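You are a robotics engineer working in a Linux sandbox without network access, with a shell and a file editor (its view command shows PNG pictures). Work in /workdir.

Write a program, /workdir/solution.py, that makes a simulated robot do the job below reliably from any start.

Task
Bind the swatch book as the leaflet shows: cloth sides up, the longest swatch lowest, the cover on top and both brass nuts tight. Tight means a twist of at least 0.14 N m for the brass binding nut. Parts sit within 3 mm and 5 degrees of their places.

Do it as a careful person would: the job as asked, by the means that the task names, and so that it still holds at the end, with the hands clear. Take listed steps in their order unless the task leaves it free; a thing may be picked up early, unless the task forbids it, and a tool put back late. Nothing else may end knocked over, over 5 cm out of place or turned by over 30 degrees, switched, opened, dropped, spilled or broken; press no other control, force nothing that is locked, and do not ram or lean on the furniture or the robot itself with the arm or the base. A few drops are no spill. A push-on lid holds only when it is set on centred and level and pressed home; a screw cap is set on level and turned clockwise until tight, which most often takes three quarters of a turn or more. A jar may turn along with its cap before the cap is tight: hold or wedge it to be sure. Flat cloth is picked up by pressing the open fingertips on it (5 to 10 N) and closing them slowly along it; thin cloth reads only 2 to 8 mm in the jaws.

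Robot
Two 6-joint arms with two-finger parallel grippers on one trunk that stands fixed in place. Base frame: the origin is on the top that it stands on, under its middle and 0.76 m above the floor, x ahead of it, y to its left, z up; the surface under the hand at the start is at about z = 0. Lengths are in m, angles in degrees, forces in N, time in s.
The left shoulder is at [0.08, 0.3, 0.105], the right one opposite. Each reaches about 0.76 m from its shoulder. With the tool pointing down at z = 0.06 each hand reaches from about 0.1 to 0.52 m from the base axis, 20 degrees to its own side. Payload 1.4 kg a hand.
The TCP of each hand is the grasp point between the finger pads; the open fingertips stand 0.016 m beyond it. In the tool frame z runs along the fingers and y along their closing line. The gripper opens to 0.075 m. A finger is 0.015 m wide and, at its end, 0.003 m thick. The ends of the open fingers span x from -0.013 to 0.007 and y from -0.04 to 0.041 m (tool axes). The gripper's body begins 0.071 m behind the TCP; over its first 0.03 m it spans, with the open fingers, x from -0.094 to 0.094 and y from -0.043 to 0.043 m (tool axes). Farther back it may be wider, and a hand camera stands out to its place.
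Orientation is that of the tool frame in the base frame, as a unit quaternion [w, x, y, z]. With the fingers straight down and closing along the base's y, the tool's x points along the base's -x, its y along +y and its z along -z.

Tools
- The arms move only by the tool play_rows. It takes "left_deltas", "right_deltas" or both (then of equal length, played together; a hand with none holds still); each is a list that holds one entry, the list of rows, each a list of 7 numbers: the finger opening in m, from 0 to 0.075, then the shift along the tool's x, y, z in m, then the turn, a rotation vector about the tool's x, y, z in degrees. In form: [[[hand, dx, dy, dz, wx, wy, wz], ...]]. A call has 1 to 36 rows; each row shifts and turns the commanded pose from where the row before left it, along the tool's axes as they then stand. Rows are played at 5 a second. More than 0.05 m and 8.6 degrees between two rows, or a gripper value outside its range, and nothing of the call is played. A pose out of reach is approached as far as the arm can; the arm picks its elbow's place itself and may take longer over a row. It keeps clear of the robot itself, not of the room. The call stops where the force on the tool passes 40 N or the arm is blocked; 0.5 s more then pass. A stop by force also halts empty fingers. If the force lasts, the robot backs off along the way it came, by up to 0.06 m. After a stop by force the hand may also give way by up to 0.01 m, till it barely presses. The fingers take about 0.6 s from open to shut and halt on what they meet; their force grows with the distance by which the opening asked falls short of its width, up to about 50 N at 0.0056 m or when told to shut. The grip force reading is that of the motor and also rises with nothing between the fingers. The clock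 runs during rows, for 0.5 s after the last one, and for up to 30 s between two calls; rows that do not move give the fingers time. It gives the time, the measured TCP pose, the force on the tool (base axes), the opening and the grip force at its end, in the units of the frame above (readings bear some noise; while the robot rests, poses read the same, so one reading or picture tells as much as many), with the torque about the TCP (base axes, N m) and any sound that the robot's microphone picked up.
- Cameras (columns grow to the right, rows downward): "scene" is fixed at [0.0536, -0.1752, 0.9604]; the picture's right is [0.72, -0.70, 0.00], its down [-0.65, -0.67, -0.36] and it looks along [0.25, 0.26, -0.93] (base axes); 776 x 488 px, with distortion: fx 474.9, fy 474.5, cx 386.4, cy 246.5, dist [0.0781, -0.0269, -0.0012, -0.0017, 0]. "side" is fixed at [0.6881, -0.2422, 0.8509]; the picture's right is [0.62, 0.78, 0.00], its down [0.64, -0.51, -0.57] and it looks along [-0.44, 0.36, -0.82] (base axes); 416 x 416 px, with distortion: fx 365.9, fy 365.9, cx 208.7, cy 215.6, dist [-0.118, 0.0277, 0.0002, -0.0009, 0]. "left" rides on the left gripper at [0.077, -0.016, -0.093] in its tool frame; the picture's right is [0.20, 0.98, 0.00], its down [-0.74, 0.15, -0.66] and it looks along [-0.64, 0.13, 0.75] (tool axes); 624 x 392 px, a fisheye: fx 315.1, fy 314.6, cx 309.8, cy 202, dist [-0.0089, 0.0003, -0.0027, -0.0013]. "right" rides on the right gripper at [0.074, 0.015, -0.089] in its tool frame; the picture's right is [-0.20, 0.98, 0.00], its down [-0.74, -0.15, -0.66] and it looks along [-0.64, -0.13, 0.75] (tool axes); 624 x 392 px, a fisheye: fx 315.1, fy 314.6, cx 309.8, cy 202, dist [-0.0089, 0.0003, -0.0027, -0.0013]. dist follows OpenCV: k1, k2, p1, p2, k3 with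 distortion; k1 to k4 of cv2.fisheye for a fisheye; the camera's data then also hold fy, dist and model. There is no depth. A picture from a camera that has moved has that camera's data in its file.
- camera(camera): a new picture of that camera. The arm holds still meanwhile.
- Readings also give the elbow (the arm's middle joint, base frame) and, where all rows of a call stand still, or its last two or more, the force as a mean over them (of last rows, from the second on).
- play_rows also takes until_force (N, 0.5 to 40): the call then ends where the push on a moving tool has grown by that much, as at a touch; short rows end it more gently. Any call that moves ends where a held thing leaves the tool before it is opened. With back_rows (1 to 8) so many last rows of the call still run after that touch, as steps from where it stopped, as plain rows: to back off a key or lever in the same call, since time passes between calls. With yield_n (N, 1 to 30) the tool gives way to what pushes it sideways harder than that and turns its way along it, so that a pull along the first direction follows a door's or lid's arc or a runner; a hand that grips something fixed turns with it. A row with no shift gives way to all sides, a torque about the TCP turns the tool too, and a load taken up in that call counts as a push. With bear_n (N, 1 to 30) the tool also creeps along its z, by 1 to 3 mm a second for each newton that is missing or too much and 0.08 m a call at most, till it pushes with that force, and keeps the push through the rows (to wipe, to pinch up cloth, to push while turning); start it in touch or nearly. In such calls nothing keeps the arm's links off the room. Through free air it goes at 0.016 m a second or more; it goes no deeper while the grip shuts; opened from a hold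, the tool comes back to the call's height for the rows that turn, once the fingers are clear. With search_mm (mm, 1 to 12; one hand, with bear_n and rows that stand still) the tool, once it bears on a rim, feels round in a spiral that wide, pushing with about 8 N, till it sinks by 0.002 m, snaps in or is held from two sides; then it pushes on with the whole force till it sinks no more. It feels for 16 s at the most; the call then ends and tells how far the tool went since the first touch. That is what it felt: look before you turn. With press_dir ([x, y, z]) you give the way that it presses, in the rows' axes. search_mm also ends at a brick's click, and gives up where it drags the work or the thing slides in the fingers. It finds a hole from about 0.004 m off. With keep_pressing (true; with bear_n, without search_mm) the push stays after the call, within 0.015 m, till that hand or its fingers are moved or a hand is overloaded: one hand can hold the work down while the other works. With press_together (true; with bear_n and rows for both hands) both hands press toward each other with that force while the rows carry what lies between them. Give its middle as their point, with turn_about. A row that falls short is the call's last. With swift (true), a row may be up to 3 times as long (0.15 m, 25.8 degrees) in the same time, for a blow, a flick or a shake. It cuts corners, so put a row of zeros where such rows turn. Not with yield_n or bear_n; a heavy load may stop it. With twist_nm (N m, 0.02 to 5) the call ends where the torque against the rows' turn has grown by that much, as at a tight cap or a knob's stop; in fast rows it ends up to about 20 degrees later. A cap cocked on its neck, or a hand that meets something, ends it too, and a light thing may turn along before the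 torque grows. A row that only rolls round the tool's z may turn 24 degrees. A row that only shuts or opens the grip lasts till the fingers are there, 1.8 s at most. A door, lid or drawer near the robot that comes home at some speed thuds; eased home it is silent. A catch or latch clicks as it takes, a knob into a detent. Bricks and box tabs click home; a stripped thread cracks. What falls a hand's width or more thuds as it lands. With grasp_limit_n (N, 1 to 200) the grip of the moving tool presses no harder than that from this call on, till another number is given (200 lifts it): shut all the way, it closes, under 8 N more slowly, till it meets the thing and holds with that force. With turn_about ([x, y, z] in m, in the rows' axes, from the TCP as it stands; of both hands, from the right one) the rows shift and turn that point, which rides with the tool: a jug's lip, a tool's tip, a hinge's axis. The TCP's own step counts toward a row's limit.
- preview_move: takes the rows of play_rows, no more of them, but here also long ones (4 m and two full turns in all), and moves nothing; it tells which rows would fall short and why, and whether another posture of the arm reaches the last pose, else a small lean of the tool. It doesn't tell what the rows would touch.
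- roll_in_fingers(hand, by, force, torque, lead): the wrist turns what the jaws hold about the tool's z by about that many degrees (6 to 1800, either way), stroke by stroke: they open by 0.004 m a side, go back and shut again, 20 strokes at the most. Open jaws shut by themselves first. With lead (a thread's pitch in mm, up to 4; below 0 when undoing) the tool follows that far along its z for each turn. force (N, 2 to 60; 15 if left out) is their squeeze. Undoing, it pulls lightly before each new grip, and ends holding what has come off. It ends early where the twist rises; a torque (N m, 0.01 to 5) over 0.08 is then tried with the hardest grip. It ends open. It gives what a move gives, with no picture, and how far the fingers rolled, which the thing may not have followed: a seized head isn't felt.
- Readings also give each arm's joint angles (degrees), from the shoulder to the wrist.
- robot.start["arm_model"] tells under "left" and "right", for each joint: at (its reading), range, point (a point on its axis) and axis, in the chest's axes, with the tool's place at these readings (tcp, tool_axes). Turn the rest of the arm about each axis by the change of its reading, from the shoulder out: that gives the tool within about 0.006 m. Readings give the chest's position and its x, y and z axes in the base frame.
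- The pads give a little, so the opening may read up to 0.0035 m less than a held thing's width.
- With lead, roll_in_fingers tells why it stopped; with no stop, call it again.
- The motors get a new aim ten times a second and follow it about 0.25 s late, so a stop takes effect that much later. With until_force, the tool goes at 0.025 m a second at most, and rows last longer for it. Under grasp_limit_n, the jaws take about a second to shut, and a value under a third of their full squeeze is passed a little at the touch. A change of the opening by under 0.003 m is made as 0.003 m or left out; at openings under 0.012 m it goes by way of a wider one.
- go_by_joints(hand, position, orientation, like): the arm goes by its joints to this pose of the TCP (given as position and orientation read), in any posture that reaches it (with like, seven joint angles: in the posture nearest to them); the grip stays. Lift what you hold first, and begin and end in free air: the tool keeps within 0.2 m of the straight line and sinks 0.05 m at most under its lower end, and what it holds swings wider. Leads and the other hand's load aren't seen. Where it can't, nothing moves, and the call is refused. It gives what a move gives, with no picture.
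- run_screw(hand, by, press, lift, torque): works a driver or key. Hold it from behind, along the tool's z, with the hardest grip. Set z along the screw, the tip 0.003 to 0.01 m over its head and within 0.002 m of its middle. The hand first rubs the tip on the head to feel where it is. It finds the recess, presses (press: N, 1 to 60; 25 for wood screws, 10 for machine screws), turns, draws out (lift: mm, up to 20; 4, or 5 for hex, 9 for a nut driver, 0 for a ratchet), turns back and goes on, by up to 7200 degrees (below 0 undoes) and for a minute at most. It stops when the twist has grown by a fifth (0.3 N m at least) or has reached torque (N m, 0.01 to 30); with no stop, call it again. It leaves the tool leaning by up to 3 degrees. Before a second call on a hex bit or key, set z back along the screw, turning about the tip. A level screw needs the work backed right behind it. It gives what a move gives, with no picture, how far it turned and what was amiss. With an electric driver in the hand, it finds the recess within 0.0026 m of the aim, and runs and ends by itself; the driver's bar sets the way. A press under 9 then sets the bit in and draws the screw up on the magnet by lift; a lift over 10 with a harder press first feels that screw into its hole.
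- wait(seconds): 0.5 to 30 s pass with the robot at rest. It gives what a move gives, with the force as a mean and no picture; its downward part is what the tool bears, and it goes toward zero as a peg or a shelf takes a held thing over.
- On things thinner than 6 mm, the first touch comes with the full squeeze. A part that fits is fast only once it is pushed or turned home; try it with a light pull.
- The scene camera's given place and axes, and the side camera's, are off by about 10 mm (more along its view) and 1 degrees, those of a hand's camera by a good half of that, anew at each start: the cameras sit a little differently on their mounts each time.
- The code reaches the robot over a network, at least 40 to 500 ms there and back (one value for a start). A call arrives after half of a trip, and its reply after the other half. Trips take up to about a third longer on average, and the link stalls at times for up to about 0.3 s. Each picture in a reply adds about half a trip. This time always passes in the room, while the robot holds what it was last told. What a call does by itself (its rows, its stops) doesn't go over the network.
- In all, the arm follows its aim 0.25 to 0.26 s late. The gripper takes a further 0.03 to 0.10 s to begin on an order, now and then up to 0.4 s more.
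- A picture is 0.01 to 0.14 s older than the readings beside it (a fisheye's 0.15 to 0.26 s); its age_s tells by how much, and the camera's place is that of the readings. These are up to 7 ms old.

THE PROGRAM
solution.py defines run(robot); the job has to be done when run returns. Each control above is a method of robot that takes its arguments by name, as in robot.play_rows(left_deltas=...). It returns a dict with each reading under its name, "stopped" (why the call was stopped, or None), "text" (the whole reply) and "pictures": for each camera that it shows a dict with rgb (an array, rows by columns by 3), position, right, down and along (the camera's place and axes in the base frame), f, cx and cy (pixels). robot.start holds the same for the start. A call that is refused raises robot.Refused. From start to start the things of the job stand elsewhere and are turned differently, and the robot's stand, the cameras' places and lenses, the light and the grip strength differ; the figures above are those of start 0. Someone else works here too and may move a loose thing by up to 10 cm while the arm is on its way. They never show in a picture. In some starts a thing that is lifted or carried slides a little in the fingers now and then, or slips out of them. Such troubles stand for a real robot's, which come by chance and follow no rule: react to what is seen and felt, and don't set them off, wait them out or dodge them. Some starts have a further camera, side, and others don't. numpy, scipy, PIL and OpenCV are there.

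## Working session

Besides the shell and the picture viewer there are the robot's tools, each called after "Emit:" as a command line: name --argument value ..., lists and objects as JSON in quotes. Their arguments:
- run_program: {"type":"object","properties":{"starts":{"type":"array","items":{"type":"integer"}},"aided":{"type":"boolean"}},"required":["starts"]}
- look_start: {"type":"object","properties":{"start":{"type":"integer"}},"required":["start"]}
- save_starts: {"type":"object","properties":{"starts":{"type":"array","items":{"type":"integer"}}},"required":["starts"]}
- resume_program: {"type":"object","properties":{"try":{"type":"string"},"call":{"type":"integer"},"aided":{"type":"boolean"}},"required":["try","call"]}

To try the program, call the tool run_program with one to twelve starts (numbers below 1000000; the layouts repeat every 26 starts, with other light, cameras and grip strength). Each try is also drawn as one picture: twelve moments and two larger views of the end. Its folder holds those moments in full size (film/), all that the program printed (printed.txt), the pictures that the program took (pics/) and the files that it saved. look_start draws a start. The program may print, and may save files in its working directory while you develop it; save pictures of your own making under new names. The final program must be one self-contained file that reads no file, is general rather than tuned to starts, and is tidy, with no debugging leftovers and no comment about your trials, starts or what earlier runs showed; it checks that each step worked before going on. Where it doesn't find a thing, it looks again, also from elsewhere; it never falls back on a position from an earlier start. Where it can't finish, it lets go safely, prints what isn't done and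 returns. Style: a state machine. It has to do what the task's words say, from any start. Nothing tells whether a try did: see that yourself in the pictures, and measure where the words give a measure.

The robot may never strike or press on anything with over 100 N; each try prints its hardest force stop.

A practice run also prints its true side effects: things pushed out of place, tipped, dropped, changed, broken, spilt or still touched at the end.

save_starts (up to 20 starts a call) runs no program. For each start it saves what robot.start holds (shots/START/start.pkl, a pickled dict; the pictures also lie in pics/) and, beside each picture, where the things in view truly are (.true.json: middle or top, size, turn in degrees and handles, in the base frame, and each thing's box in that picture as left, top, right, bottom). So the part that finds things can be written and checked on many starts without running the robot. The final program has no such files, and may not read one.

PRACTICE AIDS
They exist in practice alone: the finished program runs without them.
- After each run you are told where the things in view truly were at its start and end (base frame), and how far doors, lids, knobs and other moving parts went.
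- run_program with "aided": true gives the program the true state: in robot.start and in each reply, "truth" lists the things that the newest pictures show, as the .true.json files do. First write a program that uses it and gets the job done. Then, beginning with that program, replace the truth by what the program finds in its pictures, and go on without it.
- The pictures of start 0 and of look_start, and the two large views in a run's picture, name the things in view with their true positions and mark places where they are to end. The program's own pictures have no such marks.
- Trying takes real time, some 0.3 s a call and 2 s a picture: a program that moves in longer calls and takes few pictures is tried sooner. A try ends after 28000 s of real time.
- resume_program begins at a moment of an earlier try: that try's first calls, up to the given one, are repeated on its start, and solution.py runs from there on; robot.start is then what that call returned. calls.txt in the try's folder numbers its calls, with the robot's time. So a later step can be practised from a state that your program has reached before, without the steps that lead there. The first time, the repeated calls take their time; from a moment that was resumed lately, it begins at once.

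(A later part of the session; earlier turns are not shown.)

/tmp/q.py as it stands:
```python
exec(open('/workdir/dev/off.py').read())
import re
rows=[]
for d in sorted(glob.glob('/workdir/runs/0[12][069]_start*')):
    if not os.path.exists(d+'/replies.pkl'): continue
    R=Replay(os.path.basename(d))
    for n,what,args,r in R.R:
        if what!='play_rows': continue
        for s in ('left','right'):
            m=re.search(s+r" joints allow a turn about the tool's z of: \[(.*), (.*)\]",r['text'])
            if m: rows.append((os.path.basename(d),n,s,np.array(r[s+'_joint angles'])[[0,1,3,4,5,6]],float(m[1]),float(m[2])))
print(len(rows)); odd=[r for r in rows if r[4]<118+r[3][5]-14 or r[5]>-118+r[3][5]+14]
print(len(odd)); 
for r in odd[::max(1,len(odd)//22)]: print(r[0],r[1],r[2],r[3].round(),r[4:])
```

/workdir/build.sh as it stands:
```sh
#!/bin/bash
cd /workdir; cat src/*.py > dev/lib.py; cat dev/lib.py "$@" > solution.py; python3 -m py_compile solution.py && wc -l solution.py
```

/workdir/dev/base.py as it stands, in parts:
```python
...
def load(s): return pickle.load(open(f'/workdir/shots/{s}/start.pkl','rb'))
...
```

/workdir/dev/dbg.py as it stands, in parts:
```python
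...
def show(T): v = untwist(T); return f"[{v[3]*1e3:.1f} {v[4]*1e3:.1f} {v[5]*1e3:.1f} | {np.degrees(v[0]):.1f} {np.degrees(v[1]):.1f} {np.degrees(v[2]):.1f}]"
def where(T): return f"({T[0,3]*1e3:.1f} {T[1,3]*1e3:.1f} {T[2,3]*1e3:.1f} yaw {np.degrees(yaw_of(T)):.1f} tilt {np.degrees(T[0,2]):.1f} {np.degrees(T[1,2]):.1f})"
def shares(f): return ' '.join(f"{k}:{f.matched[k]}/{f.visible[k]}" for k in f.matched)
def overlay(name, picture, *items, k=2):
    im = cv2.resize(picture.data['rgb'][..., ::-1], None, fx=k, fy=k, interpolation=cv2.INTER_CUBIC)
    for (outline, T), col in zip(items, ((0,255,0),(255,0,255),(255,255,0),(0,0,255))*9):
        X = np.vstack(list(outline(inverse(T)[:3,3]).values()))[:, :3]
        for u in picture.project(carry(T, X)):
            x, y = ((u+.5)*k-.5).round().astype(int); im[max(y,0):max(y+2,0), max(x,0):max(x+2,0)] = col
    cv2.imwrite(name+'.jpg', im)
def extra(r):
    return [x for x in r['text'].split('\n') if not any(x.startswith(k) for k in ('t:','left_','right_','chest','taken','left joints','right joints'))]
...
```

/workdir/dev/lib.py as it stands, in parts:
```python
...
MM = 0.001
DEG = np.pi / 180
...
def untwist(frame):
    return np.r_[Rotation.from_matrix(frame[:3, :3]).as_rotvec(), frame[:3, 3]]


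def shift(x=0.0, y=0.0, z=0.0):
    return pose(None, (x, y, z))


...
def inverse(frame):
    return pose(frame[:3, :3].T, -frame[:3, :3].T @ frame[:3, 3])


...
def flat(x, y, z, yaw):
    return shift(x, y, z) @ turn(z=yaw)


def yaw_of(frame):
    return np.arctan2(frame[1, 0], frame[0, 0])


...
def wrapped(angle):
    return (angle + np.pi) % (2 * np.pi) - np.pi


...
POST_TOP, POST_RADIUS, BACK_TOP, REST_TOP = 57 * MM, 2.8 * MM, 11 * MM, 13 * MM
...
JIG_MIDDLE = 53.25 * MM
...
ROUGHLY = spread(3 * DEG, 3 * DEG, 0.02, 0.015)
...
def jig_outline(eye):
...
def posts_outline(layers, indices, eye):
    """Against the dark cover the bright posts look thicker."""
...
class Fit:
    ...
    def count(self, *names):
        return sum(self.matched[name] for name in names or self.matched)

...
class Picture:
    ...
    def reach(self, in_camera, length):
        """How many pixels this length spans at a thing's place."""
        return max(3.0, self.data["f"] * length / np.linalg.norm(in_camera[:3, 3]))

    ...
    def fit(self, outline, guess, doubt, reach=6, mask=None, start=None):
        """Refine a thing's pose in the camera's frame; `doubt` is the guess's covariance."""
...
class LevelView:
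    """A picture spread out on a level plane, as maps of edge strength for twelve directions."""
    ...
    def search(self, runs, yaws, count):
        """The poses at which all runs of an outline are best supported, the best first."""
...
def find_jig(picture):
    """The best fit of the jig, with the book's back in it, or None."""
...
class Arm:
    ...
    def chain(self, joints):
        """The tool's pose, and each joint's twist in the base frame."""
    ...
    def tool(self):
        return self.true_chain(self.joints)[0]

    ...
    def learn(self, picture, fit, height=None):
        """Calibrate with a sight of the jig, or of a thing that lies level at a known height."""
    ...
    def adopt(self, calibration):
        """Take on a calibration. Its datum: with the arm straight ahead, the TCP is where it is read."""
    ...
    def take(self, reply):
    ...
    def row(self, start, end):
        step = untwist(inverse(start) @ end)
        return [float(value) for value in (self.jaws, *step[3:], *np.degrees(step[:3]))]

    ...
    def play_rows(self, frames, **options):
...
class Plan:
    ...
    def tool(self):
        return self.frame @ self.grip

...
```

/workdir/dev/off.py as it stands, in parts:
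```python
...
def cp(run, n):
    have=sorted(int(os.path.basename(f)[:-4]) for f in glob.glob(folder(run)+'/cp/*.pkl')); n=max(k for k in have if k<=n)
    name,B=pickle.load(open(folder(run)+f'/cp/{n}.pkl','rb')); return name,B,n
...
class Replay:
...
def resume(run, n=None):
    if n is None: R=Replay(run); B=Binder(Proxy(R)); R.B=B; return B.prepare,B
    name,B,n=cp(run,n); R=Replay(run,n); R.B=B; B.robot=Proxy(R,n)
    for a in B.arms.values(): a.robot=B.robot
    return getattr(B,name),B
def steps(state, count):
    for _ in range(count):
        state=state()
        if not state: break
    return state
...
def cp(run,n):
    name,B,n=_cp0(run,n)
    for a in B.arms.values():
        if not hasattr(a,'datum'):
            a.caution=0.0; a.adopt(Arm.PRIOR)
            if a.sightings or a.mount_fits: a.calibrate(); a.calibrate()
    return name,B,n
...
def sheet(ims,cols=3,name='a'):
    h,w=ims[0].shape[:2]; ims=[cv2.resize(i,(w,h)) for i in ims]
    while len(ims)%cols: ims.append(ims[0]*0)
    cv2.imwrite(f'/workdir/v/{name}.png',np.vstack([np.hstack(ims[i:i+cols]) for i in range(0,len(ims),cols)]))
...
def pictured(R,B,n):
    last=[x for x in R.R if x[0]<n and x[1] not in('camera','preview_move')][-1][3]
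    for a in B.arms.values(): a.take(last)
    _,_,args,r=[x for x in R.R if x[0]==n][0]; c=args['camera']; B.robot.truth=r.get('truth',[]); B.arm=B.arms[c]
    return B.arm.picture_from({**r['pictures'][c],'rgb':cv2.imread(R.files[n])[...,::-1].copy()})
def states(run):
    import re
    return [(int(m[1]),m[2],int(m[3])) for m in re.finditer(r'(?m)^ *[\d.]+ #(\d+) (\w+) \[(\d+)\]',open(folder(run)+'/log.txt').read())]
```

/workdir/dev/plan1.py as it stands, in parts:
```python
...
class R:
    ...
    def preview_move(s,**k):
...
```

```bash
cd /workdir && sed -i 's/^odd=\[r for.*$/sg=lambda r: r[3][5]*(1 if r[2]=="left" else -1); odd=[r for r in rows if r[4]<118+sg(r)-14 or r[5]>-118+sg(r)+14]; pickle.dump(rows,open("\/tmp\/rows2.pkl","wb"))/; s/len(odd)\/\/22/len(odd)\/\/32/' /tmp/q.py && python3 /tmp/q.py 2>&1| cut -c1-200 | tail -38
```

```text
9114
1816
016_start27 65 left [ -14.   38.   60.   81.   88. -103.] (10.0, -40.0)
016_start31 40 right [ 60.  37.  66.  70.  86. -30.] (150.0, -90.0)
016_start31 239 right [ 61.  43.  56.  73.  87. -28.] (150.0, -90.0)
016_start32 142 right [ 62.  42.  58.  71.  85. -28.] (150.0, -90.0)
016_start32 300 right [ 63.  48.  48.  75.  86. -29.] (150.0, -90.0)
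016_start34 79 left [ 57. -20. 141.  57.  90. -48.] (50.0, -20.0)
016_start35 44 right [ 61.  36.  68.  67.  86. -31.] (150.0, -80.0)
016_start35 226 right [ 63.  44.  55.  72.  87. -29.] (150.0, -90.0)
016_start38 161 right [ 62.  41.  59.  70.  86. -30.] (150.0, -90.0)
016_start39 41 right [ 58.  36.  67.  70.  84. -29.] (150.0, -90.0)
016_start39 197 right [ 60.  45.  53.  75.  83. -27.] (150.0, -90.0)
016_start42 172 right [ 17.  15.  94.  69.  84. 112.] (0.0, -240.0)
019_start56 48 right [ 60.  36.  69.  68.  86. -30.] (150.0, -90.0)
019_start56 623 right [-18. -15.  90.  85.  90.  87.] (30.0, -220.0)
019_start57 282 right [ 25.  34.  67.  79.  82. -78.] (200.0, -30.0)
019_start58 105 right [ 60.  35.  71.  63.  84. -29.] (150.0, -90.0)
019_start58 283 right [ 59.  48.  45.  64.  79. -30.] (150.0, -90.0)
019_start58 363 right [ 63.  44.  55.  70.  86. -27.] (150.0, -90.0)
019_start58 449 right [ 63.  43.  55.  71.  86. -27.] (150.0, -90.0)
019_start61 151 right [ 62.  40.  65.  66.  86. -30.] (150.0, -90.0)
019_start64 48 right [ 22.  12. 114.  52.  82. -89.] (220.0, -20.0)
019_start64 253 right [ 61.  37.  56.  77.  87. -31.] (150.0, -80.0)
019_start67 188 right [ 36.   1. 121.  44.  76. -50.] (180.0, -60.0)
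019_start70 184 right [80. 44. 64. 68. 87. -8.] (130.0, -110.0)
019_start72 148 right [ 66.  40.  56.  74.  85. -22.] (140.0, -100.0)
019_start73 38 right [ 23.  21. 102.  56.  83. -76.] (200.0, -40.0)
019_start73 218 right [ 69.  48.  40.  84.  88. -18.] (140.0, -100.0)
020_start100 93 left [  -0.   35.   66.   79.   89. -100.] (10.0, -50.0)
020_start80 9 right [ 59.  33.  66.  69.  84. -32.] (150.0, -80.0)
020_start82 268 right [ 17.  18.  89.  68.  83. -50.] (180.0, -60.0)
020_start84 166 right [ 48.  -9. 135.  44.  86. -23.] (150.0, -100.0)
020_start84 275 right [ 61.  39.  53.  78.  86. -27.] (150.0, -90.0)
020_start96 15 right [ 58.  49.  36.  78.  78. -64.] (10.0, -50.0)
```

```bash
cd /workdir && cat > /tmp/q.py <<'E'
exec(open('/workdir/dev/off.py').read())
import re
rows=[]
for d in sorted(glob.glob('/workdir/runs/0[12][069]_start*')):
    if not os.path.exists(d+'/replies.pkl'): continue
    R=Replay(os.path.basename(d))
    for n,what,args,r in R.R:
        if what!='play_rows': continue
        for s in ('left','right'):
            m=re.search(s+r" joints allow a turn about the tool's z of: \[(.*), (.*)\]",r['text'])
            if m: rows.append((os.path.basename(d),n,s,np.array(r[s+'_joint angles'])[[0,1,3,4,5,6]],float(m[1]),float(m[2]),r[s+'_position']))
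sg=lambda r: r[3][5]*(1 if r[2]=="left" else -1); odd=[r for r in rows if r[4]<118+sg(r)-14 or r[5]>-118+sg(r)+14]
print(len(rows),len(odd)); 
for r in odd[::max(1,len(odd)//24)]: print(r[0],r[1],r[2],r[3].round(),r[4:6],np.round(r[6],2))
E
python3 /tmp/q.py 2>&1| cut -c1-200 | tail -38
```

```text
9114 326
016_start27 65 left [ -14.   38.   60.   81.   88. -103.] (10.0, -40.0) [0.48 0.44 0.09]
016_start30 146 left [ 81.  21.  93.  87.  98. -26.] (90.0, -120.0) [0.14 0.07 0.1 ]
016_start32 213 right [ 84.  14. 112.  51.  89. -96.] (10.0, -20.0) [0.13 0.03 0.03]
016_start34 180 right [14. 45. 51. 86. 75. 84.] (30.0, -10.0) [ 0.47 -0.11  0.1 ]
016_start35 66 left [-23. -22. 130.  76.  82.  58.] (200.0, -40.0) [0.21 0.3  0.1 ]
016_start38 81 left [ 48. -24. 146.  54.  89. -39.] (40.0, 0.0) [0.17 0.22 0.03]
016_start41 66 right [72. 48. 60. 72. 80. 71.] (40.0, -70.0) [0.13 0.15 0.03]
016_start42 178 right [ 33.  44.  63.  69.  83. 107.] (10.0, -60.0) [0.43 0.01 0.05]
016_start50 156 left [ 13. -23. 138.  74. 111. -63.] (10.0, -210.0) [0.19 0.37 0.09]
019_start56 156 left [-54. -17. 140.  66.  86.  38.] (40.0, -10.0) [0.16 0.37 0.05]
019_start57 106 left [-40. -22. 145.  54.  87.  44.] (40.0, -60.0) [0.19 0.36 0.03]
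019_start58 428 right [ 29.  46.  44.  83.  82. -60.] (20.0, -50.0) [ 0.47 -0.09  0.11]
019_start61 137 right [ 38. -22. 144.  56.  82. -78.] (60.0, -30.0) [ 0.2  -0.22  0.03]
019_start64 170 right [ 27. -28. 143.  64.  82. -84.] (60.0, -10.0) [ 0.2  -0.25  0.04]
019_start70 70 left [-50. -18. 144.  56.  91.  40.] (30.0, -50.0) [0.16 0.38 0.02]
019_start72 9 right [ 56.  30.  68.  76.  79. 110.] (0.0, -70.0) [0.24 0.11 0.13]
019_start73 9 right [ 57.  30.  68.  76.  79. 112.] (0.0, -70.0) [0.24 0.11 0.13]
019_start76 143 left [ 41. -15. 131.  81. 105. -35.] (60.0, -170.0) [0.18 0.29 0.1 ]
019_start76 445 left [ 50. -17. 140.  56.  92. -39.] (80.0, -20.0) [0.19 0.2  0.04]
020_start100 206 right [ 80.  32.  85.  66. 102. 116.] (0.0, -100.0) [0.13 0.11 0.02]
020_start80 73 left [-55. -15. 142.  57.  85.  38.] (40.0, -30.0) [0.17 0.38 0.03]
020_start82 125 left [ 44. -11. 143.  62. 100. -43.] (30.0, -20.0) [0.18 0.27 0.03]
020_start85 319 left [ 70. -17. 142.  51.  90. -35.] (50.0, -10.0) [0.14 0.16 0.02]
020_start92 254 left [ 49. -19. 141.  60.  91. -39.] (70.0, -10.0) [0.17 0.22 0.04]
020_start96 30 right [ 38.  27.  54.  82.  84. -44.] (0.0, -70.0) [ 0.39 -0.05  0.2 ]
020_start97 323 left [ 14.  36.  62.  79.  92. 101.] (40.0, -10.0) [0.48 0.16 0.1 ]
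```

```bash
cd /workdir && cat > /tmp/exp.py <<'E'

def run(robot):
    name, B = pickle.load(open('/workdir/runs/020_start96/cp/13.pkl', 'rb'))
    a = B.arms['right']; a.robot = robot; a.take(robot.start)
    q0 = np.radians([70.06, 30.66, 68.2, 63.78, 93.02, 17.27]); q1 = np.radians([57.61, 49.05, 36.1, 84.53, 78.34, -64.35])
    a.command = a.chain(q0)[0]
    def tell(tag, r):
        print(tag, np.round(r.get('right_joint angles', 0), 1), r.get('right_mean force'), [x for x in extra(r) if x.strip()], [x for x in r['text'].split('\n') if 'right joints' in x])
    def rows(qs):
        P = [a.chain(q)[0] for q in qs]
        return [a.row(s, e) for s, e in zip([a.command] + P, P)], P[-1]
    def go(tag, qs):
        r, end = rows(qs); tell(tag + ' preview', robot.preview_move(right_deltas=[r]))
        tell(tag, robot.play_rows(right_deltas=[r])); a.command = end
    path = [q0 + (q1 - q0) * s for s in np.linspace(0, 1, 17)[1:]]
    go('first half', path[:8] + path[7:8] * 2)
    go('to 12', path[8:12] + path[11:12] * 2)
    go('to 14', path[12:14] + path[13:14] * 2)
    go('end', path[14:] + path[-1:] * 2)
    tell('wait', robot.wait(seconds=3))
    go('pitch -4', [q1 - np.radians([0, 0, 0, 4, 0, 0])] * 3)
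    go('pitch -8', [q1 - np.radians([0, 0, 0, 8, 0, 0])] * 3)
    go('pitch -12', [q1 - np.radians([0, 0, 0, 12, 0, 0])] * 3)
E
./build.sh dev/dbg.py dev/log.py /tmp/exp.py
```

```text
1773 solution.py
```

Emit:
resume_program --try "020_start96" --call 12

```text
start 96: the program ran to its end; ended at 58 s after 15 calls; force stops 0; side effects: none; picture: runs/021_start96/film.png
truly, at the start (base frame, m): blue canvas swatch middle [0.301, -0.103, 0.015], turned -105.0 degrees; beige canvas swatch middle [0.166, 0.386, 0.015], turned -91.0 degrees; green canvas swatch middle [0.421, 0.383, 0.015], turned -91.0 degrees; yellow canvas swatch middle [0.137, -0.06, 0.015], turned -105.0 degrees; red canvas swatch middle [0.251, 0.385, 0.015], turned -91.0 degrees; grey canvas swatch middle [0.383, -0.124, 0.015], turned -105.0 degrees; teal canvas swatch middle [0.219, -0.082, 0.015], turned -105.0 degrees; orange canvas swatch middle [0.336, 0.384, 0.015], turned -91.0 degrees; swatch book cover middle [0.427, 0.204, 0.015], turned -89.0 degrees; brass binding nut middle [0.184, 0.208, 0.007], turned 9.0 degrees; brass binding nut middle [0.483, -0.15, 0.007], turned 104.0 degrees; rain hood middle [0.36, -0.3, 0.016], turned 0.0 degrees; swatch rest middle [0.427, 0.204, 0.007], turned -89.0 degrees; swatch rest middle [0.293, 0.385, 0.007], turned -91.0 degrees; cover pole middle [0.38, -0.45, 0.099], turned 0.0 degrees; knurled hood nut middle [0.5, -0.39, 0.012], turned 0.0 degrees
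truly, at the end (base frame, m): blue canvas swatch middle [0.301, -0.103, 0.015], turned -105.0 degrees; beige canvas swatch middle [0.166, 0.386, 0.015], turned -91.0 degrees; green canvas swatch middle [0.421, 0.383, 0.015], turned -91.0 degrees; yellow canvas swatch middle [0.137, -0.06, 0.015], turned -105.0 degrees; red canvas swatch middle [0.251, 0.385, 0.015], turned -91.0 degrees; grey canvas swatch middle [0.383, -0.124, 0.015], turned -105.0 degrees; teal canvas swatch middle [0.219, -0.082, 0.015], turned -105.0 degrees; orange canvas swatch middle [0.336, 0.384, 0.015], turned -91.0 degrees; swatch book cover middle [0.427, 0.204, 0.015], turned -89.0 degrees; brass binding nut middle [0.184, 0.208, 0.007], turned 9.0 degrees; brass binding nut middle [0.483, -0.15, 0.007], turned 104.0 degrees; swatch book back middle [0.28, 0.16, 0.031], turned -90.0 degrees; swatch rest middle [0.427, 0.204, 0.007], turned -89.0 degrees; swatch rest middle [0.26, -0.092, 0.007], turned -105.0 degrees; swatch rest middle [0.293, 0.385, 0.007], turned -91.0 degrees; swatch book leaflet middle [0.646, 0.204, 0.133], turned -88.0 degrees
first half preview 0 None ['every row is in reach'] []
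first half [ 64.   39.3   0.   52.6  73.8  86.  -23.3] [-4.53, -7.74, -3.75] [] ["right joints allow a turn about the tool's z of: [140.0, -90.0]"]
to 12 preview 0 None ['every row is in reach'] []
to 12 [ 60.8  44.3   0.   44.   79.4  82.2 -43.8] [-4.49, -6.97, -3.58] [] ["right joints allow a turn about the tool's z of: [170.0, -70.0]"]
to 14 preview 0 None ['every row is in reach'] []
to 14 [ 59.3  46.8   0.   39.5  79.   80.5 -53.9] [-5.58, -8.71, -4.96] [] ["right joints allow a turn about the tool's z of: [20.0, -60.0]"]
end preview 0 None ['every row is in reach'] []
end [ 57.8  49.    0.   35.7  77.9  78.6 -64.2] [-6.09, -8.24, -6.5] [] ["right joints allow a turn about the tool's z of: [10.0, -50.0]"]
wait [ 57.8  49.1   0.   35.7  77.9  78.6 -64.2] [-2.01, -1.61, -3.02] [] []
pitch -4 preview 0 None ['every row is in reach'] []
pitch -4 [ 57.7  49.6   0.   35.3  77.6  78.6 -64.2] [2.62, 5.06, 0.68] [] ["right joints allow a turn about the tool's z of: [10.0, -50.0]"]
pitch -8 preview 0 None ['every row is in reach'] []
pitch -8 [ 57.7  49.1   0.   36.3  76.6  78.5 -64.2] [-1.61, -2.03, -1.56] [] ["right joints allow a turn about the tool's z of: [10.0, -50.0]"]
pitch -12 preview 0 None ['every row is in reach'] []
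pitch -12 [ 57.7  49.    0.   35.1  73.3  78.6 -64.2] [-5.24, -7.86, -3.7] [] ["right joints allow a turn about the tool's z of: [10.0, -50.0]"]
```

```bash
cd /workdir && cat > /tmp/q.py <<'E'
exec(open('/workdir/dev/off.py').read())
ims=[]
for run in ('020_start96','019_start70'):
    state,B=resume(run)
    def le(a,p,fit,h=None,_l=Arm.learn.__wrapped__ if hasattr(Arm.learn,'__wrapped__') else Arm.learn):
        if a.side=='right':
            print('  before',where(p.eye@fit.in_camera),shares(fit), np.degrees(a.joints).round(), a.calibration[12:18].round(3))
            if a.jig_sights==0: overlay('/tmp/ov',p,(lambda e:jig_outline(e)|posts_outline(0,(0,1),e),fit.in_camera),k=2); ims.append(cv2.imread('/tmp/ov.jpg')[:500])
        _l(a,p,fit,h)
        if a.side=='right': print('  after',where(p.eye@fit.in_camera),where(a.jig), np.degrees(a.calibration[:6]))
    le.__wrapped__=le.__defaults__[1]; Arm.learn=le
    try: steps(state,2)
    except Setback: pass
sheet(ims,1)
E
python3 /tmp/q.py 2>&1| cut -c1-260 | tail -38; grep -h settled runs/0{19,20}_start*/log.txt | sed 's/.*trim//' | tr -d '[]' | awk '{m=0; for(i=1;i<=6;i++) if($i>1.2||$i<-1.2) m=1; if(m) print}' | wc -l
```

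```text
   0.0 #0 prepare [0] left
   0.0 #0 locate_jig [0] left
  before (273.9 248.8 18.9 yaw -92.3 tilt -1.4 -3.3) inner:90/112 outer:93/112 post 0:26/32 post 1:24/32 [ 60.  31.  69.  69.  84. -29.] [-0.01 -0.01 -0.   -0.   -0.    0.  ]
  after (271.0 238.6 0.6 yaw -90.9 tilt 0.1 0.3) (271.1 239.1 0.0 yaw -90.9 tilt 0.0 0.0) [ 0.03  0.63  0.15  1.05  0.36 -1.51]
  SETBACK the right arm was stopped: it fell short
   0.0 #0 prepare [0] left
   0.0 #0 locate_jig [0] left
  SETBACK the left arm was stopped: it fell short
4
```

View /workdir/v/a.png

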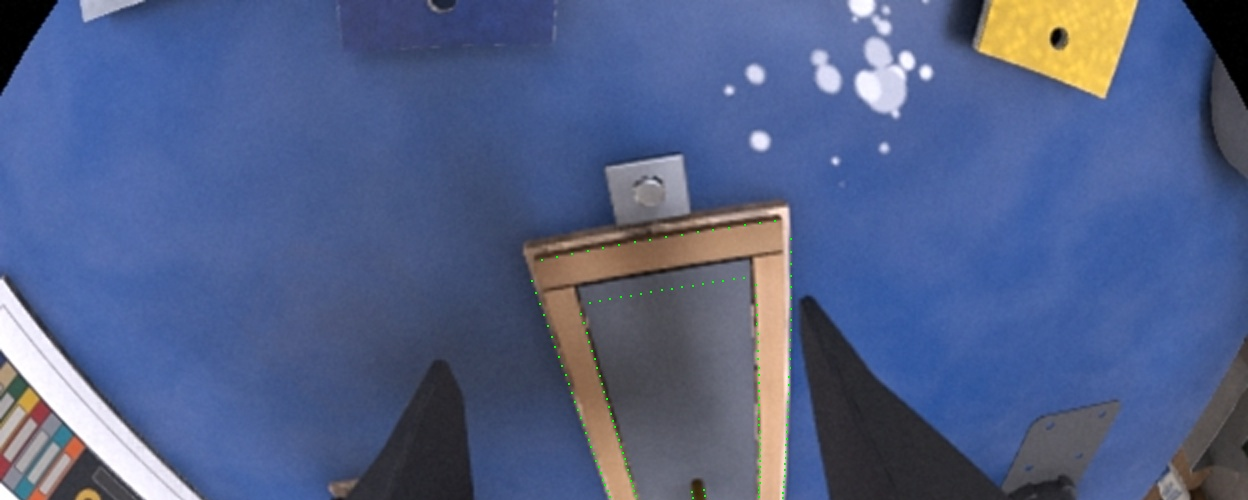

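```bash
cd /workdir && cat > dev/t40.py <<'E'
"""bank of jig calibration pictures: prior eye, and the true in-camera pose from the run's last calibration"""
exec(open('/workdir/dev/off.py').read())
out=[]
for d in sorted(glob.glob('/workdir/runs/0[12][069]_start*')):
    run=os.path.basename(d)
    if not os.path.exists(d+'/replies.pkl') or not os.path.exists(d+'/cp'): continue
    S=states(run); end=[n for n,s,k in S if s not in('prepare','locate_jig')][0]
    try: _,Bf,_=cp(run,10**6)
    except Exception as e: print(run,e); continue
    R=Replay(run)
    for n,what,args,r in R.R:
        if n>end: break
        if what!='camera' or args['camera'] not in('left','right'): continue
        for a in Bf.arms.values(): a.robot=R
        Bf.robot=R; p=pictured(R,Bf,n); a=Bf.arm
        if a.first_jig is None: continue
        true=inverse(p.eye)@a.jig; keep=a.calibration; c=Arm.PRIOR.copy(); c[12:18]=keep[12:18]; a.adopt(c); eye=a.tool@a.mount; a.adopt(keep)
        out.append(dict(run=run,n=n,side=a.side,data=p.data,clear=p.clear,eye=eye,true=true,sights=a.jig_sights))
pickle.dump(out,open('/tmp/jigbank.pkl','wb')); print(len(out))
E
python3 dev/t40.py; cat > dev/t41.py <<'E'
exec(open('/workdir/dev/off.py').read())
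from multiprocessing import Pool
bank=pickle.load(open('/tmp/jigbank.pkl','rb'))
def one(e):
    p=Picture(e['data'],e['eye']); p.clear=e['clear']; f=find_jig(p)
    ref=p.fit(lambda eye: jig_outline(eye)|posts_outline(0,(0,1),eye),e['true'],ROUGHLY,4)
    return e['run'],e['n'],e['side'],e['sights'],f,ref,e['true']
with Pool(2) as P: res=P.map(one,bank)
bad=0
for run,n,side,k,f,ref,true in res:
    if f is None: print(run,n,side,'NONE ref',shares(ref)); continue
    v=untwist(inverse(ref.in_camera)@f.in_camera)
    if np.linalg.norm(v[3:])>2.5*MM or np.linalg.norm(v[:3])>1*DEG: print(run,n,side,k,show(inverse(ref.in_camera)@f.in_camera),f.count(),ref.count(),shares(f))
print(len(res))
E
time python3 dev/t41.py | cut -c1-220
```

```text
212
016_start30 7 left NONE ref inner:86/86 outer:79/79 post 0:26/32 post 1:29/32
016_start32 3 left NONE ref inner:101/105 outer:80/80 post 0:27/32 post 1:26/32
016_start32 5 left NONE ref inner:79/79 outer:73/74 post 0:10/13 post 1:32/32
016_start32 7 left NONE ref inner:86/86 outer:82/82 post 0:21/32 post 1:28/32
016_start32 9 left NONE ref inner:104/105 outer:89/93 post 0:30/32 post 1:32/32
016_start41 5 left NONE ref inner:88/88 outer:83/84 post 0:22/32 post 1:29/32
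019_start56 3 left 20 [-2.6 -0.0 -0.3 | 0.6 -0.9 -0.1] 216 252 inner:96/112 outer:77/90 post 0:17/32 post 1:26/32
019_start56 5 left NONE ref inner:96/97 outer:74/89 post 0:31/32 post 1:28/32
019_start57 5 left NONE ref inner:94/97 outer:66/89 post 0:26/32 post 1:32/32
019_start58 3 left NONE ref inner:112/112 outer:106/108 post 0:21/32 post 1:32/32
019_start58 5 left NONE ref inner:109/112 outer:73/108 post 0:31/32 post 1:30/32
019_start58 7 left NONE ref inner:112/112 outer:102/106 post 0:32/32 post 1:32/32
019_start58 9 left NONE ref inner:105/107 outer:100/105 post 0:22/22 post 1:28/32
019_start58 11 left NONE ref inner:0/0 outer:9/10 post 0:0/0 post 1:0/0
019_start58 13 left NONE ref inner:55/55 outer:54/54 post 0:0/0 post 1:0/0
019_start58 17 left NONE ref inner:110/112 outer:110/112 post 0:30/32 post 1:32/32
019_start58 19 left NONE ref inner:108/109 outer:70/97 post 0:20/20 post 1:29/32
019_start58 21 left NONE ref inner:112/112 outer:103/106 post 0:32/32 post 1:32/32
019_start58 23 left NONE ref inner:101/104 outer:66/104 post 0:31/32 post 1:32/32
019_start58 25 left NONE ref inner:10/13 outer:37/37 post 0:0/0 post 1:0/0
019_start58 27 left NONE ref inner:0/0 outer:0/0 post 0:0/0 post 1:0/0
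019_start58 29 left NONE ref inner:36/36 outer:39/39 post 0:21/21 post 1:28/28
019_start58 31 left NONE ref inner:41/41 outer:43/43 post 0:32/32 post 1:0/0
019_start58 34 right NONE ref inner:0/0 outer:0/0 post 0:0/0 post 1:0/0
019_start58 36 right NONE ref inner:0/6 outer:31/34 post 0:0/0 post 1:0/0
019_start58 38 right NONE ref inner:0/0 outer:0/0 post 0:0/0 post 1:0/0
019_start58 42 left NONE ref inner:112/112 outer:105/106 post 0:26/32 post 1:28/32
019_start58 44 left NONE ref inner:108/112 outer:69/108 post 0:31/32 post 1:32/32
019_start58 46 left NONE ref inner:112/112 outer:100/105 post 0:31/32 post 1:32/32
019_start58 48 left NONE ref inner:104/107 outer:101/105 post 0:21/22 post 1:24/32
019_start58 51 left NONE ref inner:111/112 outer:105/112 post 0:27/32 post 1:32/32
019_start58 53 left 21 [2.7 4.2 -6.6 | 3.3 -2.3 -1.6] 179 211 inner:66/92 outer:59/87 post 0:28/32 post 1:26/32
019_start58 55 left NONE ref inner:108/108 outer:101/107 post 0:26/26 post 1:32/32
019_start58 60 right 26 [-4.6 0.3 -2.0 | -0.3 -1.5 -0.2] 238 266 inner:90/112 outer:98/112 post 0:25/32 post 1:25/32
019_start58 62 right NONE ref inner:88/91 outer:61/85 post 0:28/29 post 1:30/32
019_start58 64 right NONE ref inner:107/108 outer:97/107 post 0:32/32 post 1:31/32
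019_start61 14 right 9 [-0.9 1.4 -2.5 | 2.0 1.1 0.7] 222 215 inner:93/98 outer:78/90 post 0:24/32 post 1:27/32
019_start62 3 left NONE ref inner:0/0 outer:0/0 post 0:0/0 post 1:0/0
019_start62 5 left NONE ref inner:37/37 outer:39/39 post 0:0/0 post 1:0/0
019_start62 18 right NONE ref inner:98/100 outer:82/92 post 0:30/32 post 1:31/32
019_start67 3 left NONE ref inner:111/112 outer:86/91 post 0:32/32 post 1:32/32
019_start67 13 right NONE ref inner:95/98 outer:65/90 post 0:31/32 post 1:27/32
019_start68 10 right 2 [-1.4 -0.4 4.0 | -0.7 2.2 0.2] 213 269 inner:84/112 outer:78/112 post 0:30/32 post 1:21/32
019_start68 14 right 2 [4.2 2.3 2.6 | 0.5 -1.0 1.4] 257 227 inner:110/112 outer:93/112 post 0:30/32 post 1:24/32
019_start70 3 left NONE ref inner:109/112 outer:105/112 post 0:24/32 post 1:32/32
019_start70 11 right 2 [-5.0 -0.4 -1.9 | -0.3 -1.1 0.2] 229 263 inner:95/112 outer:89/112 post 0:26/32 post 1:19/32
019_start70 13 right NONE ref inner:104/106 outer:70/96 post 0:28/32 post 1:29/32
019_start70 15 right NONE ref inner:105/108 outer:74/107 post 0:32/32 post 1:31/32
019_start72 12 right 7 [-2.0 0.4 -2.1 | 0.5 1.3 0.4] 211 268 inner:93/112 outer:75/112 post 0:26/32 post 1:17/32
019_start73 5 left 13 [0.3 2.7 -4.7 | 2.6 0.1 0.0] 209 224 inner:87/102 outer:77/94 post 0:26/32 post 1:19/32
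019_start73 12 right 11 [2.5 -0.2 1.2 | -0.1 0.7 0.1] 241 257 inner:92/112 outer:95/112 post 0:28/32 post 1:26/32
019_start76 12 right 1 [1.8 0.7 7.3 | 3.7 0.5 0.4] 249 119 inner:103/104 outer:87/95 post 0:30/32 post 1:29/32
020_start100 5 left NONE ref inner:99/101 outer:64/93 post 0:32/32 post 1:32/32
020_start100 14 right 9 [-0.9 1.3 -2.4 | 1.9 0.9 0.5] 226 218 inner:91/100 outer:83/91 post 0:23/32 post 1:29/32
020_start101 3 left 27 [-0.4 0.1 -0.2 | 0.4 1.1 0.3] 216 283 inner:96/112 outer:78/112 post 0:14/32 post 1:28/32
020_start101 5 left NONE ref inner:93/95 outer:64/88 post 0:28/32 post 1:24/32
020_start80 10 right NONE ref inner:30/112 outer:37/112 post 0:10/32 post 1:12/32
020_start80 12 right NONE ref inner:32/101 outer:27/92 post 0:12/32 post 1:0/32
020_start80 14 right NONE ref inner:20/112 outer:47/110 post 0:19/32 post 1:7/32
020_start81 10 right NONE ref inner:33/112 outer:47/112 post 0:10/32 post 1:4/32
020_start81 12 right NONE ref inner:35/106 outer:35/96 post 0:6/32 post 1:18/32
020_start81 14 right NONE ref inner:23/112 outer:31/112 post 0:25/32 post 1:2/32
020_start84 3 left NONE ref inner:112/112 outer:109/112 post 0:24/32 post 1:28/32
020_start84 5 left NONE ref inner:108/110 outer:88/108 post 0:31/32 post 1:22/25
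020_start84 7 left NONE ref inner:112/112 outer:103/106 post 0:31/32 post 1:32/32
020_start84 9 left NONE ref inner:96/99 outer:64/104 post 0:17/20 post 1:32/32
020_start84 11 left NONE ref inner:0/0 outer:6/6 post 0:0/0 post 1:0/0
020_start84 13 left NONE ref inner:55/55 outer:54/54 post 0:0/0 post 1:0/0
020_start84 15 left 20 [1.2 0.0 0.1 | 0.1 -1.8 -0.4] 223 236 inner:82/90 outer:88/96 post 0:32/32 post 1:21/21
020_start84 17 left 20 [1.3 -0.0 -0.1 | -0.0 -2.8 -0.3] 207 280 inner:86/112 outer:73/112 post 0:16/32 post 1:32/32
020_start84 19 left NONE ref inner:109/110 outer:84/98 post 0:16/18 post 1:30/32
020_start84 21 left 20 [1.7 -0.0 -0.2 | 0.4 -3.1 1.0] 203 273 inner:92/112 outer:72/102 post 0:10/32 post 1:29/32
020_start84 23 left NONE ref inner:109/110 outer:106/108 post 0:28/32 post 1:31/32
020_start84 30 right NONE ref inner:97/99 outer:65/91 post 0:32/32 post 1:25/32
020_start85 5 left 26 [0.6 3.2 -5.3 | 2.7 0.3 0.2] 201 211 inner:85/93 outer:69/87 post 0:29/32 post 1:18/32
020_start89 14 right NONE ref inner:94/96 outer:60/89 post 0:31/32 post 1:30/32
020_start92 5 left NONE ref inner:102/104 outer:61/93 post 0:31/32 post 1:31/32
020_start92 12 right NONE ref inner:100/103 outer:74/94 post 0:30/32 post 1:31/32
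020_start92 14 right NONE ref inner:111/112 outer:86/108 post 0:24/32 post 1:31/32
020_start95 5 left NONE ref inner:90/93 outer:63/86 post 0:25/32 post 1:28/32
020_start95 7 left NONE ref inner:107/107 outer:100/107 post 0:24/24 post 1:32/32
020_start96 12 right 1 [4.9 -3.0 3.1 | 0.3 -0.3 -0.4] 227 218 inner:94/101 outer:77/92 post 0:29/32 post 1:27/32
020_start97 11 right 2 [-4.4 0.8 -2.5 | 0.4 0.7 0.4] 229 268 inner:97/112 outer:83/112 post 0:27/32 post 1:22/32
020_start97 13 right 2 [-5.0 4.3 -5.7 | 3.2 1.5 1.2] 200 247 inner:81/107 outer:70/97 post 0:25/32 post 1:24/32
212
real	1m30.810s
user	2m53.998s
sys	0m4.247s
```

```bash
cd /workdir && cat > dev/t42.py <<'E'
exec(open('/workdir/dev/off.py').read())
bank=pickle.load(open('/tmp/jigbank.pkl','rb'))
O=lambda eye: jig_outline(eye)|posts_outline(0,(0,1),eye)
ims=[]
for e in bank:
    if (e['run'][-2:],e['n']) not in (('84',3),('84',7),('92',12),('95',7),('80',10),('70',3)): continue
    p=Picture(e['data'],e['eye']); p.clear=e['clear']; ref=p.fit(O,e['true'],ROUGHLY,4)
    print(e['run'],e['n'],'true at',where(p.eye@ref.in_camera))
    from_above = jig_outline(np.array([JIG_MIDDLE, 0, 1])); runs = [run[::2] for name in ("inner", "outer") for run in np.split(from_above[name], (32, 72))]
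    for height in (-0.012, 0.009, 0.03):
        for frame in LevelView(p, height).search(runs, np.arange(0, 180, 3) * DEG, 2):
            for yaw in (0,np.pi):
                g=inverse(p.eye) @ frame @ flat(JIG_MIDDLE, 0, -BACK_TOP, yaw) @ shift(-JIG_MIDDLE)
                if abs(wrapped(yaw_of(p.eye@g)+np.pi/2))>1: continue
                f=p.fit(O,g,ROUGHLY,p.reach(g,3*MM)); print('   ',height,show(inverse(ref.in_camera)@g),'->',show(inverse(ref.in_camera)@f.in_camera),f.count(),ref.count())
    ims.append(p.data['rgb'][...,::-1])
sheet(ims,2)
E
python3 dev/t42.py | cut -c1-220
```

```text
019_start70 3 true at (279.5 217.0 1.0 yaw -90.0 tilt 0.9 -1.5)
    -0.012 [9.1 0.9 -23.8 | 0.9 -1.5 0.0] -> [4.4 -0.4 -12.6 | -1.1 -0.1 -0.7] 128 270
    -0.012 [21.1 0.9 -23.4 | 0.9 -1.5 0.0] -> [2.5 0.6 -2.6 | 0.5 -0.3 -0.2] 199 270
    0.009 [-1.4 -1.4 -3.1 | 0.9 -1.5 0.0] -> [-3.2 -0.0 -0.3 | 0.2 -1.0 -0.0] 226 270
    0.009 [-15.4 0.6 -3.4 | 0.9 -1.5 0.0] -> [-15.9 0.0 -0.3 | 0.8 -0.9 -0.0] 187 270
    0.03 [-4.0 -7.8 17.8 | 0.9 -1.5 0.0] -> [-7.1 -7.4 26.9 | 2.8 -0.5 0.0] 93 270
    0.03 [-20.0 -7.8 17.4 | 0.9 -1.5 0.0] -> [-23.7 -7.4 28.8 | -1.0 1.2 0.3] 111 270
020_start80 10 true at (283.5 209.8 4.1 yaw -90.8 tilt -5.6 -0.1)
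    -0.012 [-72.5 -9.2 -26.6 | -5.6 -0.1 0.8] -> [-75.6 -7.8 -27.0 | -0.4 0.8 -0.2] 133 89
    -0.012 [-32.4 -7.0 -26.7 | -5.6 -0.3 -2.2] -> [-36.2 -7.2 -26.5 | -5.2 3.0 -1.0] 131 89
    0.009 [-18.5 -14.3 -4.8 | -5.6 -0.1 0.8] -> [-14.1 -11.6 1.2 | -7.1 -0.2 -0.3] 190 89
    0.009 [-34.5 -14.5 -4.8 | -5.6 -0.1 0.8] -> [-31.9 -12.2 -0.4 | -7.9 -1.6 -0.0] 173 89
    0.03 [5.6 -10.3 16.0 | -5.6 -0.3 -2.2] -> [-4.7 -10.7 8.8 | -7.0 4.9 -0.7] 194 89
020_start84 3 true at (284.4 141.4 0.9 yaw -90.1 tilt 2.6 -5.9)
    -0.012 [7.3 4.7 -23.1 | 2.6 -5.9 0.0] -> [4.0 3.1 -11.3 | 3.8 -3.5 -0.7] 167 273
    -0.012 [21.3 2.6 -21.7 | 2.6 -5.9 0.0] -> [13.3 0.1 -0.4 | 1.0 0.1 -0.0] 173 273
    0.009 [-0.8 -0.2 -3.0 | 2.6 -5.9 0.0] -> [1.5 -0.1 -0.6 | -0.1 -3.5 -0.2] 183 273
    0.009 [-14.6 3.4 -4.3 | 2.7 -5.9 -3.0] -> [-13.5 2.1 -5.0 | 0.3 -6.4 -2.6] 124 273
    0.03 [-2.8 -7.6 17.6 | 2.7 -5.9 -3.0] -> [-4.9 -10.6 24.0 | 0.2 -3.9 -1.6] 92 273
    0.03 [-0.8 -4.8 17.9 | 2.4 -6.0 3.0] -> [-0.5 -3.5 11.7 | 6.3 -7.4 2.5] 53 273
020_start84 7 true at (283.3 141.6 2.3 yaw -89.9 tilt 3.2 -5.9)
    -0.012 [7.7 -1.9 -24.8 | 3.2 -6.0 -0.3] -> [5.1 -1.0 -19.5 | 0.7 -6.6 0.3] 131 278
    -0.012 [19.6 -2.0 -23.5 | 3.2 -6.0 -0.3] -> [19.3 -0.5 -20.9 | 7.2 -6.8 1.0] 131 278
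    0.009 [-0.3 -0.6 -4.4 | 3.0 -6.1 2.7] -> [0.5 0.1 0.9 | 2.3 -3.7 1.6] 148 278
    0.009 [-12.3 -0.5 -5.6 | 3.0 -6.1 2.7] -> [-14.1 0.2 1.3 | 3.1 -4.1 1.8] 122 278
    0.03 [1.5 5.4 17.3 | 3.3 -5.9 -3.3] -> [-0.2 4.7 17.0 | 2.4 -6.9 -1.8] 71 278
    0.03 [-0.5 10.2 17.3 | 3.0 -6.1 2.7] -> [-3.0 11.2 26.3 | 5.8 -4.2 2.2] 112 278
020_start92 12 true at (270.1 235.8 9.9 yaw -87.0 tilt -1.2 -2.6)
    -0.012 [-7.6 29.2 -34.0 | -1.2 -2.6 -6.0] -> [-11.0 31.8 -36.1 | 2.4 -1.4 -5.5] 71 235
    -0.012 [-55.5 30.5 -36.2 | -1.3 -2.6 0.0] -> [-38.2 21.4 -24.0 | 2.6 -1.6 -1.0] 144 235
    0.009 [0.2 7.6 -12.1 | -1.2 -2.6 -3.0] -> [-1.5 9.5 -11.7 | 4.1 -2.4 -2.0] 173 235
    0.009 [-17.8 8.5 -12.9 | -1.2 -2.6 -3.0] -> [-17.5 8.8 -9.8 | 1.6 -3.3 -3.1] 159 235
    0.03 [8.4 -12.0 9.7 | -1.3 -2.6 0.0] -> [2.5 -6.0 4.9 | 2.2 -0.7 -0.4] 134 235
    0.03 [-297.5 160.9 -7.9 | -1.4 -2.5 6.0] -> [-286.8 154.0 -5.3 | -0.3 -2.8 9.1] 92 235
020_start95 7 true at (278.4 205.9 1.4 yaw -87.4 tilt -0.4 2.0)
    -0.012 [34.3 -6.2 -25.5 | -0.4 2.0 -2.6] -> [32.3 -4.9 -21.4 | -1.6 1.9 -1.9] 75 263
    -0.012 [4.3 -4.8 -24.5 | -0.4 2.0 -2.6] -> [6.4 -5.2 -26.5 | -2.4 1.3 -1.9] 87 263
    0.009 [3.4 -0.2 -3.5 | -0.3 2.0 0.4] -> [-0.1 -0.3 -0.9 | -0.4 3.3 -0.7] 147 263
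    0.009 [41.3 -1.9 -4.8 | -0.3 2.0 0.4] -> [35.5 -0.3 -0.1 | -1.3 2.3 -0.5] 146 263
    0.03 [-5.2 4.8 17.8 | -0.3 2.0 3.4] -> [-4.6 5.3 18.2 | 1.1 1.8 3.2] 71 263
    0.03 [-17.3 3.3 18.2 | -0.3 2.0 3.4] -> [-14.7 2.9 12.5 | 1.2 0.2 1.7] 91 263
```

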